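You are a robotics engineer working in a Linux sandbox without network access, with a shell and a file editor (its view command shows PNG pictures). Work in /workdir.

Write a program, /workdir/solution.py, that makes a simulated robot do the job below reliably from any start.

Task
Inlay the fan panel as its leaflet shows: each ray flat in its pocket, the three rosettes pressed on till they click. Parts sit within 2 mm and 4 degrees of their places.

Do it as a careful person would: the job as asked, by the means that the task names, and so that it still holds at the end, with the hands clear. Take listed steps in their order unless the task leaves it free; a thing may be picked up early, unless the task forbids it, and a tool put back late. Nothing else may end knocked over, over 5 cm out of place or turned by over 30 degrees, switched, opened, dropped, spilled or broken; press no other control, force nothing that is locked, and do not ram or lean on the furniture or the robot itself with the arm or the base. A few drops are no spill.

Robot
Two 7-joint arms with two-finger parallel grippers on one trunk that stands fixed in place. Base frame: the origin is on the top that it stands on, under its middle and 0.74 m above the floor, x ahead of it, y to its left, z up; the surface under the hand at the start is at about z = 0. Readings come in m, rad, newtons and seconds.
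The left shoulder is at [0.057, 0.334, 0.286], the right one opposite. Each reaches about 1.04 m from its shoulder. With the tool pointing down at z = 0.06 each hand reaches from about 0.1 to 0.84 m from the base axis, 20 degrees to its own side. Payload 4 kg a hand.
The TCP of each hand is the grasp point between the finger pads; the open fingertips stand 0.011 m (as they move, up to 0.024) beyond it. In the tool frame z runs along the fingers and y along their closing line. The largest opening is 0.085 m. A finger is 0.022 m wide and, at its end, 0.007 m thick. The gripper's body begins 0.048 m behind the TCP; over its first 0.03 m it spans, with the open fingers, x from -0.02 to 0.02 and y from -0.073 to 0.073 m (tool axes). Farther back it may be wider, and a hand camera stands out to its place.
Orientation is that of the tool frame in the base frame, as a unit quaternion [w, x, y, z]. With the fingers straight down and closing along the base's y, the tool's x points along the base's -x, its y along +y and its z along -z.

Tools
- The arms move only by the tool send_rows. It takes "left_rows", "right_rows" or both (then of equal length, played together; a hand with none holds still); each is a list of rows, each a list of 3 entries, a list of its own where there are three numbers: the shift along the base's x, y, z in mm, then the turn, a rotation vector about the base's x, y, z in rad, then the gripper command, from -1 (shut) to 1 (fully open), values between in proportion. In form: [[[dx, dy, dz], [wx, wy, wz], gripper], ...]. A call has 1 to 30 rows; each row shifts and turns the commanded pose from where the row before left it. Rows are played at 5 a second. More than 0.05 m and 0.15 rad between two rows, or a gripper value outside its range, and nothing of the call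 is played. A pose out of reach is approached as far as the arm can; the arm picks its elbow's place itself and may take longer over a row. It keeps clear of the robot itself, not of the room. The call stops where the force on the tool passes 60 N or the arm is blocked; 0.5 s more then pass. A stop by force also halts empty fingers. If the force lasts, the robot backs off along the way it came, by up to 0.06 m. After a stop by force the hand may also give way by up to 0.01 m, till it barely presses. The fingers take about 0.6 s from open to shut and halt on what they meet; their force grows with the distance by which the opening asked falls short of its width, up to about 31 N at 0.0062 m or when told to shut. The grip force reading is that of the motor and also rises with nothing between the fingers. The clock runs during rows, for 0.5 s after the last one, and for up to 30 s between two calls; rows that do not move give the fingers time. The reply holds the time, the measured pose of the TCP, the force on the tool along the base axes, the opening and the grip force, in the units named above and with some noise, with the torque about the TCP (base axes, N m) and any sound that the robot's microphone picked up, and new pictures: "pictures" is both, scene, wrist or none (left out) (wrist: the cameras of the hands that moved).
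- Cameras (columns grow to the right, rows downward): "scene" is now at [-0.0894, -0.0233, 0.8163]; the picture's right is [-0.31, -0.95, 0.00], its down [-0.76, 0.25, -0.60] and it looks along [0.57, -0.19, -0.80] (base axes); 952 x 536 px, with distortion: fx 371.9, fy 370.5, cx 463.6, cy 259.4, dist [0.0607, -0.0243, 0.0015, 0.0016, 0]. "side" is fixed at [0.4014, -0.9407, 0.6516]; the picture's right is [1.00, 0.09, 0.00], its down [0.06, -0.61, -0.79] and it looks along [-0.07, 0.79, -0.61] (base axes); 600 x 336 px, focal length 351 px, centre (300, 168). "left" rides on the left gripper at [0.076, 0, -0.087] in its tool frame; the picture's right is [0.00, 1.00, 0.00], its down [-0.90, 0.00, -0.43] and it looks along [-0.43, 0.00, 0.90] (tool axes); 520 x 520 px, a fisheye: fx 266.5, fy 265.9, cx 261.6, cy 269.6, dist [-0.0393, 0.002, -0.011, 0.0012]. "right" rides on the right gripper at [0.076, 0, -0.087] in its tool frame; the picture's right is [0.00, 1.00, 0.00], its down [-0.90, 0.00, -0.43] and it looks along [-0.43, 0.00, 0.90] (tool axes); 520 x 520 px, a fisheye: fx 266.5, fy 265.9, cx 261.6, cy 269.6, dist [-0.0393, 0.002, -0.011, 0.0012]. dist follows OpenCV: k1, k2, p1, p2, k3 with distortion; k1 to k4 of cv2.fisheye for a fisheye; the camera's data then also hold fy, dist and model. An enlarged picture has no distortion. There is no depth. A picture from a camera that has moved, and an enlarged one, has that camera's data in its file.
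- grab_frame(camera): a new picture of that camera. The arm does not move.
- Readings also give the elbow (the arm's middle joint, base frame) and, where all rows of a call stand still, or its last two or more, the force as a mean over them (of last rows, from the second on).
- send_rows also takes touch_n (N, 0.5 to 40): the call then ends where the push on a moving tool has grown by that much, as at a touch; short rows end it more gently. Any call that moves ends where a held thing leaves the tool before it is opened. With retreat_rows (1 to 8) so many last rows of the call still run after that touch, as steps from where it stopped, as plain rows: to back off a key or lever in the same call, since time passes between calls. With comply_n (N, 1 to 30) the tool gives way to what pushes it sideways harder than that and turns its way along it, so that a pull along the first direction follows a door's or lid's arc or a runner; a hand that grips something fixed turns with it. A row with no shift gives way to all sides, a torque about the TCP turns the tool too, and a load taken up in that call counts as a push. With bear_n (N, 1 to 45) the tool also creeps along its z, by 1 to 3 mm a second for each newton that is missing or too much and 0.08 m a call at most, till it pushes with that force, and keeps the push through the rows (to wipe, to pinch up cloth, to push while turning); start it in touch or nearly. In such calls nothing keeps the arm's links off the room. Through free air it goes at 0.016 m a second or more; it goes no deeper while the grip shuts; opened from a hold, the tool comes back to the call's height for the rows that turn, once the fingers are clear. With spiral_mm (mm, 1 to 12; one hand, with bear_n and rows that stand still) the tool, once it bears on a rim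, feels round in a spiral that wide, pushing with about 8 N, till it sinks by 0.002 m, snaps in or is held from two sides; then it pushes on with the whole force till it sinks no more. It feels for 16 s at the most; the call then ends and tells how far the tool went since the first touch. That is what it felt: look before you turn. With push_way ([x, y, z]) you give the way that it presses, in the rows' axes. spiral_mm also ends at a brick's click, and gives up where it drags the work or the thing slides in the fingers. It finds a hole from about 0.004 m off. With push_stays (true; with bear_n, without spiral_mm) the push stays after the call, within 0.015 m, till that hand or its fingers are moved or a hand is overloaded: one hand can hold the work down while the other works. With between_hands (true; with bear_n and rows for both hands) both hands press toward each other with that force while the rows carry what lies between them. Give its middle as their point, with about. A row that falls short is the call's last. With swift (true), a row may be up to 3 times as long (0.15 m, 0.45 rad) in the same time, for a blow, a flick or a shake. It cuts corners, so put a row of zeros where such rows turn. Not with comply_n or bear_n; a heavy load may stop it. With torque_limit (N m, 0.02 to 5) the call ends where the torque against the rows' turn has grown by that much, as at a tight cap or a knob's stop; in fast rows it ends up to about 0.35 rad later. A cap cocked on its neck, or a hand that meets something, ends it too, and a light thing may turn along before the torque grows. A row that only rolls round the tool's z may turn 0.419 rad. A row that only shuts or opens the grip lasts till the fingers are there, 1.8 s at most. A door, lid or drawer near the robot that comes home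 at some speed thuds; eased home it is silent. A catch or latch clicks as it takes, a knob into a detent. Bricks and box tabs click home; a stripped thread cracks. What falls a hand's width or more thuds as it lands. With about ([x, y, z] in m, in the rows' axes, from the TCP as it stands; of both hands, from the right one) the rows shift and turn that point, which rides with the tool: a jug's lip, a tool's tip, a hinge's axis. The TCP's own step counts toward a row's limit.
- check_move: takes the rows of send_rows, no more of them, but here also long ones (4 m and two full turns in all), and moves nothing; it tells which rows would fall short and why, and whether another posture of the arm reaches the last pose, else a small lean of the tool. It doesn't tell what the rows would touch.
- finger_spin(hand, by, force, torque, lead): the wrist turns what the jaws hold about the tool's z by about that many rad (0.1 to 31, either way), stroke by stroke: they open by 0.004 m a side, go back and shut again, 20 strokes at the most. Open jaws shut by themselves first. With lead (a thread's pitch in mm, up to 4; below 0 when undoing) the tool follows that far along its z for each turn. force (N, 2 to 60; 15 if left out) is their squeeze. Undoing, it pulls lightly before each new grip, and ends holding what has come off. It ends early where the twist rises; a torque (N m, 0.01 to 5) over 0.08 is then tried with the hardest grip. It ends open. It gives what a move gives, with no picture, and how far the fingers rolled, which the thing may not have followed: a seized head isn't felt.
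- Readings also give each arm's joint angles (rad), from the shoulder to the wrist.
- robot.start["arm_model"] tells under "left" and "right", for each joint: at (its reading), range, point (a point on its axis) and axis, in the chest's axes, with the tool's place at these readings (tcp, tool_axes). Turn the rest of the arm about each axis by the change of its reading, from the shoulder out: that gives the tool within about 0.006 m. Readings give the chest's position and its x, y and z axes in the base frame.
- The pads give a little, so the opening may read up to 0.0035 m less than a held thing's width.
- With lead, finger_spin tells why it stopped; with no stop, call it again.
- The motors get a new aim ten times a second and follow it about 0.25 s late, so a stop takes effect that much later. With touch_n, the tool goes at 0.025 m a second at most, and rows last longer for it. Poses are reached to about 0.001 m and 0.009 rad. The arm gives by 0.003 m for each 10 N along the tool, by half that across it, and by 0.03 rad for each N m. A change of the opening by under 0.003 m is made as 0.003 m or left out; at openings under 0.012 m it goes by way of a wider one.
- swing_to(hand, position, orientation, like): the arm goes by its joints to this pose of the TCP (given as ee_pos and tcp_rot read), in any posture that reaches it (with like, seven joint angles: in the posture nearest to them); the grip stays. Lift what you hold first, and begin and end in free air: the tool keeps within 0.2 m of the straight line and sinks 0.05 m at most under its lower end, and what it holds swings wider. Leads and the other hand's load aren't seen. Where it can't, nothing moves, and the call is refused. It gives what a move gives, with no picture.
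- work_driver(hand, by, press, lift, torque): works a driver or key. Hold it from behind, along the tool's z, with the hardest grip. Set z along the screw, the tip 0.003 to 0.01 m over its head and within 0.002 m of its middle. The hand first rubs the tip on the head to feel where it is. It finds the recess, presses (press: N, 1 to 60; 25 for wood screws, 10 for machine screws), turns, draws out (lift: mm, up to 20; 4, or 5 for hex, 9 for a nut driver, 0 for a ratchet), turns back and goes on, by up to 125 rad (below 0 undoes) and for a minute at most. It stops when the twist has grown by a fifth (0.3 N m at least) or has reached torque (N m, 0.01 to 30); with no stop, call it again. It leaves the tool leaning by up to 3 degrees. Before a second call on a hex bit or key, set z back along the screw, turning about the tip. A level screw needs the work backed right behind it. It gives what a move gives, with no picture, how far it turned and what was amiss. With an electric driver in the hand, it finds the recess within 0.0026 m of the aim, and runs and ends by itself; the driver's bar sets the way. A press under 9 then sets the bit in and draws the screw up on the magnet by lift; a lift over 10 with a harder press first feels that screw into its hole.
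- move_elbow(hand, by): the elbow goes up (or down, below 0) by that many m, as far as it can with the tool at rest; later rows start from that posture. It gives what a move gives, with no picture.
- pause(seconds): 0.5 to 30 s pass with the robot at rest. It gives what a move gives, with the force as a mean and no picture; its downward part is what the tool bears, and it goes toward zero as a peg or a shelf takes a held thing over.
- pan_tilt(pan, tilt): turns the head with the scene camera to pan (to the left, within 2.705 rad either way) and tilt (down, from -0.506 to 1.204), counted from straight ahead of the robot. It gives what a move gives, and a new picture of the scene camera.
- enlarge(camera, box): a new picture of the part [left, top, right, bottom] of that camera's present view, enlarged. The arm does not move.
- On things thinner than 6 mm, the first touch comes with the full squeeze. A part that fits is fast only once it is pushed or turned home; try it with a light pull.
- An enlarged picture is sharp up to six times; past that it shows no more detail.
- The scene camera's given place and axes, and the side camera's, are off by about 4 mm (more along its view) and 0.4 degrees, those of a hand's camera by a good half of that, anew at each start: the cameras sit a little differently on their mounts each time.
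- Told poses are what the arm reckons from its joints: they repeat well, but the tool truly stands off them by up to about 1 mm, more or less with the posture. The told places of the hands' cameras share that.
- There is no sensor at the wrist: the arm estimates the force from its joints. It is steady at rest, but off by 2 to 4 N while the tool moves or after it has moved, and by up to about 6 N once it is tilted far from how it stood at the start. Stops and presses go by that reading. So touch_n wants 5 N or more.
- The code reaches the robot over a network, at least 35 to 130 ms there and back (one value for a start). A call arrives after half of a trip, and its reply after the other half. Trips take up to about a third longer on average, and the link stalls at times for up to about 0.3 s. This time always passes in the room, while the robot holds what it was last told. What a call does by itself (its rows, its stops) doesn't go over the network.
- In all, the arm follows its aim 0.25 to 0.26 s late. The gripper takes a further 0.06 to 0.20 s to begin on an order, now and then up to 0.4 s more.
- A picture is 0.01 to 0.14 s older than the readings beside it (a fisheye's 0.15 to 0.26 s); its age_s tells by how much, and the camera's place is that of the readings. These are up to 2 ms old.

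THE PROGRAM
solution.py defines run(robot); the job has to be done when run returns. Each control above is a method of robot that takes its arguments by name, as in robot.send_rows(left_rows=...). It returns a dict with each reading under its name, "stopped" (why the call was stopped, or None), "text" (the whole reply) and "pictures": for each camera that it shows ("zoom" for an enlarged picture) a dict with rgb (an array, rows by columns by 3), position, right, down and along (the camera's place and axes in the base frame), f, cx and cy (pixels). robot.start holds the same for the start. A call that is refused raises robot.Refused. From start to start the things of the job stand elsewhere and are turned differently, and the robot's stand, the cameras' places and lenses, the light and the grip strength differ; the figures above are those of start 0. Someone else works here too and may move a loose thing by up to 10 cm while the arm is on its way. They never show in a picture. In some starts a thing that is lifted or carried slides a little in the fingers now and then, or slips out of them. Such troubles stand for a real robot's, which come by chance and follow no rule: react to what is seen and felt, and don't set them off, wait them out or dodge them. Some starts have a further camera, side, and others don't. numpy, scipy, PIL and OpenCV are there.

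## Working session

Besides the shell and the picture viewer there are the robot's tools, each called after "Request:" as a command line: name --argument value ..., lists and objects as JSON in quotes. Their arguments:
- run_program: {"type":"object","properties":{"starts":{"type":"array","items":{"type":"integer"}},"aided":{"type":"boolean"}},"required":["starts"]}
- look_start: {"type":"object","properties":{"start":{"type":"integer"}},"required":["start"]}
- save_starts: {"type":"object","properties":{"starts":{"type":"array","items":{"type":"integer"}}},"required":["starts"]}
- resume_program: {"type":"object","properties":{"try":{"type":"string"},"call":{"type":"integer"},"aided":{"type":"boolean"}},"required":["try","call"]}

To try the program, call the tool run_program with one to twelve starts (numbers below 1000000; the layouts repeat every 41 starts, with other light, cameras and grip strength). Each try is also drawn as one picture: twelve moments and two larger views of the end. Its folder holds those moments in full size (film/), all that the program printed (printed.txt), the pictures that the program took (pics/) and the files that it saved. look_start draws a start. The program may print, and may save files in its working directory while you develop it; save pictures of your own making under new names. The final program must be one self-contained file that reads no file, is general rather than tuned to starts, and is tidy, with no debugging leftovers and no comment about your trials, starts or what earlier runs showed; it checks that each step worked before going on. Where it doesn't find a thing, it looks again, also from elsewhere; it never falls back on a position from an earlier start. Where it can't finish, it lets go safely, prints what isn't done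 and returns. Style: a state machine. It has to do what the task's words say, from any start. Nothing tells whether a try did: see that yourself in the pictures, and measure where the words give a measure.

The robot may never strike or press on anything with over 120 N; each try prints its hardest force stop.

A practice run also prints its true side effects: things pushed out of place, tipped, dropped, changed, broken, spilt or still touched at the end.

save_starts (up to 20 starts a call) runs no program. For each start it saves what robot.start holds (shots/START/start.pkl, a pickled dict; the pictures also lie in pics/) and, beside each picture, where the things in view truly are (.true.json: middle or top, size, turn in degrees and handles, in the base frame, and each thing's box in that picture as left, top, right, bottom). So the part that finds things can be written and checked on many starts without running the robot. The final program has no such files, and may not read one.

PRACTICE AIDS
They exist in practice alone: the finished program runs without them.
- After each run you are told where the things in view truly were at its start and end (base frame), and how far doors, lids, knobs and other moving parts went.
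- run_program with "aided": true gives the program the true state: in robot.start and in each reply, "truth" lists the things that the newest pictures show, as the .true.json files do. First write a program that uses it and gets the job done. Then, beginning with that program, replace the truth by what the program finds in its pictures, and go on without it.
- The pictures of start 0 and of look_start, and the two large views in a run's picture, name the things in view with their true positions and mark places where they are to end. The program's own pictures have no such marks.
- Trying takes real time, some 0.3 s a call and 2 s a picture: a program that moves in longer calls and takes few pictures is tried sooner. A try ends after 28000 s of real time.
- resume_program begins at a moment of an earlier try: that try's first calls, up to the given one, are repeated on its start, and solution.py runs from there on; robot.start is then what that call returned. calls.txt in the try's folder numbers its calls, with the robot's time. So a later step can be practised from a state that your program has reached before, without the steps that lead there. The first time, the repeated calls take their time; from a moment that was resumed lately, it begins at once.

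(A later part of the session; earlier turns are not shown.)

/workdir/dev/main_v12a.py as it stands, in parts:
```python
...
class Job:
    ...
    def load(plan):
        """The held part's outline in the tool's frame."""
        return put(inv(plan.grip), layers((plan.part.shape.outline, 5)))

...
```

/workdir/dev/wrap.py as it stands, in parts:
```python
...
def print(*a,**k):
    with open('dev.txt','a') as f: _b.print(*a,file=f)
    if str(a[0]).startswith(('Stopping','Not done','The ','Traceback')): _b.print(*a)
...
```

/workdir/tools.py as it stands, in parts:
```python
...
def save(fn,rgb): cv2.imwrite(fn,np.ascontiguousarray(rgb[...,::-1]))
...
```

```bash
cd /workdir && cat dev/chk.py && head -2 dev/e062.txt && ls runs/069_start257 && cat > dev/e069.txt <<'E'
248:P 319 -151 -95;w 267 -245 32 -85;l 348 -188 32 -25;c 339 -88 32 35;l 314 -64 32 56;w 357 -154 32 -4;l 300 -236 32 -65;c 329 -217 32 -44;l 354 -120 32 16;w 282 -50 32 76;L 258 -146 43 -156;S 218 -302 39 -140;S 243 13 39 175
249:P 259 6 -88;w 298 7 32 1;l 291 41 32 22;c 276 -58 32 -38;l 293 -28 32 -18;w 218 -93 32 -78;l 250 -81 32 -58;c 273 70 32 42;l 245 92 32 62;w 213 103 32 82;L 198 4 43 -89;S 166 161 39 -178;S 176 -155 39 47
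250:P 309 60 -88;w 262 157 32 82;l 295 146 32 62;c 327 -4 32 -38;l 343 27 32 -18;w 269 -40 32 -78;l 301 -27 32 -58;c 322 125 32 42;l 340 95 32 22;w 348 61 32 2;L 248 57 43 -88;S 215 214 39 137;S 227 -101 39 -88
251:P 302 -4 170;w 213 56 32 -180;l 263 -30 32 -120;c 236 -8 32 -140;l 219 22 32 -160;w 406 23 32 -20;l 330 -42 32 -80;c 362 -30 32 -60;l 389 -8 32 -40;w 296 -42 32 -100;L 312 56 43 -10;S 161 110 39 170;S 473 56 39 -100
252:P 263 -40 -175;w 161 -4 32 -166;l 348 -22 32 -25;c 328 -50 32 -45;l 175 -36 32 -145;w 266 -78 32 -85;l 299 -70 32 -65;c 200 -60 32 -125;l 231 -75 32 -105;w 357 12 32 -6;L 258 21 43 -146;S 98 35 39 -85;S 413 61 39 95
253:P 322 -146 -90;w 360 -146 32 0;l 354 -180 32 -20;c 337 -82 32 40;l 354 -111 32 20;w 279 -245 32 -80;l 311 -233 32 -60;c 338 -210 32 -40;l 310 -60 32 60;w 278 -48 32 80;L 261 -146 43 -60;S 235 -304 39 -44;S 233 12 39 135
254:P 275 5 -87;w 313 7 32 2;l 306 41 32 23;c 293 -58 32 -37;l 309 -27 32 -17;w 236 -95 32 -78;l 268 -81 32 -57;c 287 70 32 43;l 260 91 32 63;w 227 101 32 82;L 214 3 43 33;S 180 159 39 2;S 194 -156 39 -177
255:P 279 -45 95;w 314 57 32 105;l 250 -82 32 -155;c 259 18 32 145;l 244 -14 32 165;w 241 -49 32 -175;l 298 -130 32 -115;c 270 -110 32 -135;l 283 42 32 125;w 332 -139 32 -95;L 340 -40 43 -55;S 381 -195 39 51;S 353 120 39 6
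256:P 218 -52 83;w 180 -47 32 173;l 218 -140 32 -127;c 211 13 32 132;l 181 -82 32 -167;w 249 -155 32 -107;l 190 -14 32 152;c 194 -114 32 -147;l 240 32 32 113;w 274 39 32 93;L 279 -60 43 171;S 285 -220 39 -98;S 326 93 39 37
257:P 285 4 1;w 188 -40 32 170;l 372 -6 32 30;c 349 20 32 51;l 251 36 32 111;w 285 43 32 90;l 199 -7 32 151;c 221 19 32 131;l 319 38 32 70;w 383 -39 32 10;L 286 -57 43 -120;S 444 -82 39 136;S 128 -85 39 -90
258:P 316 -37 -91;w 354 -38 32 -1;l 347 -72 32 -21;c 332 27 32 39;l 349 -4 32 18;w 270 -134 32 -82;l 303 -123 32 -61;c 329 -101 32 -41;l 307 50 32 59;w 274 62 32 79;L 255 -36 43 -1;S 224 -193 39 88;S 231 123 39 -46
259:P 323 -97 -85;w 361 -94 32 6;l 359 -128 32 -14;c 332 -32 32 45;l 304 -12 32 65;w 270 -3 32 85;l 319 -184 32 -55;c 344 -160 32 -35;l 352 -61 32 25;w 289 -199 32 -75;L 262 -103 43 -174;S 250 -263 39 -175;S 220 52 39 140
E
python3 dev/chk.py < dev/e069.txt; for s in 253 257; do echo $s; grep -n -i "thud\|left the tool" runs/069_start$s/calls.txt | cut -c1-200; done
```

```text
import numpy as np, sys
from scipy.optimize import least_squares
WOODS="wlclwlclw"
def misses(rows,px,py,pa,mid):
    pa=np.radians(pa); R=np.array([[np.cos(pa),-np.sin(pa)],[np.sin(pa),np.cos(pa)]])
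    hub=np.array([px,py])-R@(0,mid); out=[];ang=[];used=set();ok=True
    for kind,x,y,z,a in rows:
        p=R.T@(np.array([float(x),float(y)])-hub); a=float(a)-np.degrees(pa); z=float(z)
        if kind in "wlc":
            k=int(round((np.degrees(np.arctan2(p[1],p[0]))-10)/20)); t=np.radians(10+20*k)
            d=p-99.7*np.array([np.cos(t),np.sin(t)]); e=(a-10-20*k+180)%360-180; ok&=WOODS[k]==kind and z==32; used.add(k)
        elif kind=="L": d=p; e=(a+15)%30-15; ok&=z==43; used.add("L")
        else: d=p-(158*np.sign(p[0]),-27); e=(a+22.5)%45-22.5; ok&=z==39; used.add("S%d"%(p[0]>0))
        out.append(d); ang.append(e)
    return np.array(out),np.array(ang),ok and len(used)==12
data=[(l.split(":")[0],[r.split() for r in l.split(":")[1].strip().split(";")]) for l in sys.stdin if l.strip()]
print("mean offset along the panel for middle 62:",np.mean([misses(r[1:],*map(float,r[0][1:]),62)[0].mean(0) for _,r in data],0))
for name,rows in data:
    p0=np.array(rows[0][1:],float)
    s=least_squares(lambda v:misses(rows[1:],*(p0+v),61.5)[0].ravel(),np.zeros(3),bounds=(-.5,.5))
    d,a,ok=misses(rows[1:],*(p0+s.x),61.5)
    print(name,"ok" if ok else "WRONG","panel within its rounding by",s.x.round(2),"worst %.1f mm %.1f deg"%(np.hypot(*d.T).max(),abs(a).max()))
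224:P 330 -96 -91;w 289 3 32 79;l 364 -63 32 19;c 347 -33 32 39;l 362 -131 32 -21;w 369 -97 32 -1;l 317 -182 32 -61;c 344 -161 32 -41;l 321 -10 32 59;w 284 -193 32 -81;L 269 -95 43 29;S 239 -253 39 -46;S 245 63 39 -1
225:P 251 -2 96;w 305 -95 32 -94;l 223 -40 32 -154;c 230 60 32 146;l 215 28 32 166;w 284 100 32 106;l 272 -87 32 -114;c 243 -68 32 -134;l 254 85 32 126;w 213 -6 32 -174;L 312 4 43 -24;S 356 -150 39 -84;S 322 164 39 6
calls.txt
film
film.png
pics
printed.txt
solution.py
mean offset along the panel for middle 62: [0.04225476 0.81222281]
248 ok panel within its rounding by [-0.15 -0.18  0.47] worst 0.8 mm 1.5 deg
249 ok panel within its rounding by [ 0.5  -0.22 -0.34] worst 0.7 mm 0.7 deg
250 ok panel within its rounding by [ 0.5  -0.16  0.13] worst 0.8 mm 0.1 deg
251 ok panel within its rounding by [-0.1  -0.3   0.18] worst 0.6 mm 0.2 deg
252 ok panel within its rounding by [-0.36 -0.26 -0.35] worst 0.7 mm 0.6 deg
253 ok panel within its rounding by [0.32 0.01 0.31] worst 0.8 mm 0.7 deg
254 ok panel within its rounding by [ 0.39  0.4  -0.41] worst 0.6 mm 0.6 deg
255 ok panel within its rounding by [ 0.   -0.1   0.07] worst 0.8 mm 0.9 deg
256 ok panel within its rounding by [-0.42 -0.24 -0.41] worst 0.6 mm 1.6 deg
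257 ok panel within its rounding by [ 0.26  0.5  -0.5 ] worst 1.0 mm 0.5 deg
258 ok panel within its rounding by [ 0.07  0.01 -0.28] worst 0.8 mm 0.7 deg
259 ok panel within its rounding by [ 0.24 -0.22  0.35] worst 0.7 mm 0.6 deg
253
257
```

View /workdir/runs/069_start257/film.png

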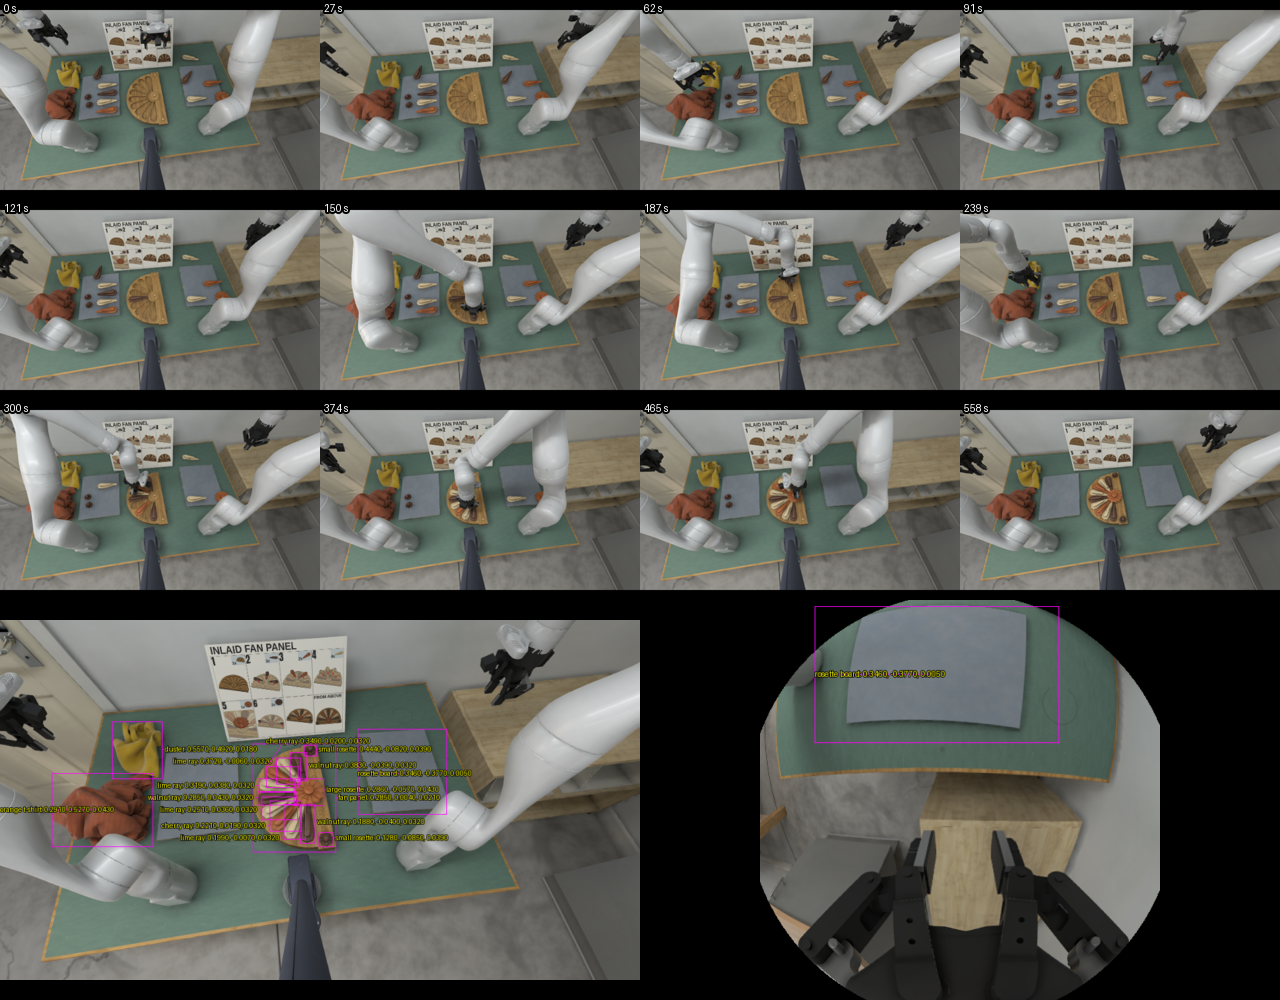

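```bash
cd /workdir && python3 - <<'E'
import json,glob
for f in sorted(glob.glob('shots/11/**/*.true.json',recursive=True)):
    d=json.load(open(f))
    things=d if isinstance(d,list) else d.get('things',d)
    for t in things:
        if 'board' in t['name']: print(f,t['name'],t.get('centre'),t.get('yaw'))
E
ls runs/069_start257/film | head -20; ls runs/069_start257/pics | wc -l; cut -c1-170 runs/069_start257/calls.txt | sed -n 1,130p
```

```text
shots/11/pics/000_left.true.json ray board [0.355, 0.285, 0.005] -90.0
shots/11/pics/000_right.true.json ray board [0.355, 0.285, 0.005] -90.0
shots/11/pics/000_scene.true.json ray board [0.355, 0.285, 0.005] -90.0
shots/11/pics/000_side.true.json ray board [0.355, 0.285, 0.005] -90.0
00_0s.png
01_27s.png
02_62s.png
03_91s.png
04_121s.png
05_150s.png
06_187s.png
07_239s.png
08_300s.png
09_374s.png
10_465s.png
11_558s.png
230
1 0.1 s grab_frame
2 4.8 s send_rows
3 7.8 s swing_to
4 9.9 s send_rows
5 9.9 s grab_frame
6 15.5 s send_rows
7 15.6 s grab_frame
8 20.5 s send_rows
9 20.6 s grab_frame
10 27.0 s send_rows
11 30.5 s swing_to
12 35.3 s send_rows
13 39.9 s send_rows
14 40.0 s grab_frame
15 45.3 s send_rows
16 45.4 s grab_frame
17 50.1 s send_rows
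18 50.2 s grab_frame
19 53.8 s send_rows
20 58.4 s send_rows
21 58.5 s grab_frame
22 62.5 s enlarge
23 64.4 s send_rows
24 64.5 s grab_frame
25 70.2 s send_rows
26 74.0 s swing_to
27 75.2 s send_rows
28 80.0 s send_rows
29 80.1 s grab_frame
30 84.2 s send_rows
31 84.3 s grab_frame
32 87.0 s enlarge
33 87.5 s check_move
34 90.9 s send_rows
35 94.3 s send_rows
36 94.4 s enlarge
37 96.0 s send_rows
38 96.0 s enlarge
39 96.4 s check_move
40 97.8 s send_rows
41 99.4 s send_rows
42 100.8 s send_rows
43 100.9 s enlarge
44 104.5 s send_rows
45 104.6 s enlarge
46 104.8 s grab_frame
47 106.4 s send_rows
48 106.5 s enlarge
49 106.7 s grab_frame
50 107.9 s send_rows
51 109.5 s send_rows
52 110.9 s send_rows
53 112.3 s send_rows
54 113.3 s send_rows
55 115.0 s send_rows
56 115.9 s send_rows
57 121.0 s send_rows
58 124.4 s swing_to
59 124.5 s check_move
60 128.1 s send_rows
61 131.5 s send_rows
62 131.6 s enlarge
63 133.1 s send_rows
64 133.2 s enlarge
65 133.7 s check_move
66 135.3 s send_rows
67 136.9 s send_rows
68 138.5 s send_rows
69 138.6 s enlarge
70 142.8 s send_rows
71 142.9 s enlarge
72 143.1 s grab_frame
73 144.6 s send_rows
74 144.7 s enlarge
75 145.0 s grab_frame
76 146.1 s send_rows
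77 147.7 s send_rows
78 149.1 s send_rows
79 150.5 s send_rows
80 151.5 s send_rows
81 153.2 s send_rows
82 154.2 s send_rows
83 154.4 s check_move
84 158.8 s send_rows
85 158.9 s enlarge
86 162.3 s send_rows
87 162.4 s enlarge
88 167.6 s check_move
89 168.8 s send_rows
90 170.4 s send_rows
91 172.0 s send_rows
92 172.1 s enlarge
93 176.9 s send_rows
94 180.7 s send_rows
95 180.8 s enlarge
96 181.1 s grab_frame
97 182.6 s send_rows
98 182.7 s enlarge
99 182.9 s grab_frame
100 184.0 s send_rows
101 185.6 s send_rows
102 187.0 s send_rows
103 188.4 s send_rows
104 189.4 s send_rows
105 191.1 s send_rows
106 192.1 s send_rows
107 194.1 s send_rows
108 194.1 s grab_frame
109 200.2 s send_rows
110 203.5 s swing_to
111 203.7 s check_move
112 206.1 s send_rows
113 206.2 s enlarge
114 208.0 s send_rows
115 208.1 s enlarge
116 208.5 s check_move
117 209.7 s send_rows
118 211.3 s send_rows
119 212.9 s send_rows
120 213.0 s enlarge
121 217.4 s send_rows
122 217.5 s enlarge
123 217.7 s grab_frame
124 219.3 s send_rows
125 219.4 s enlarge
126 219.6 s grab_frame
127 220.8 s send_rows
128 222.4 s send_rows
129 223.8 s send_rows
130 225.1 s send_rows
```

```bash
cd /workdir && python3 - <<'E'
from PIL import Image
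import glob
fs=sorted(glob.glob('runs/069_start257/film/*.png'))
im=Image.open(fs[0]); print(im.size)
W,H=im.size
box=(int(W*0.53),int(H*0.22),int(W*0.76),int(H*0.58))
tiles=[Image.open(f).convert('RGB').crop(box) for f in fs]
w,h=tiles[0].size; s=320/w
out=Image.new('RGB',(320*4,int(h*s)*3))
for i,t in enumerate(tiles): out.paste(t.resize((320,int(h*s)),Image.LANCZOS),(320*(i%4),int(h*s)*(i//4)))
out.save('v.png')
E
```

```text
(640, 400)
```

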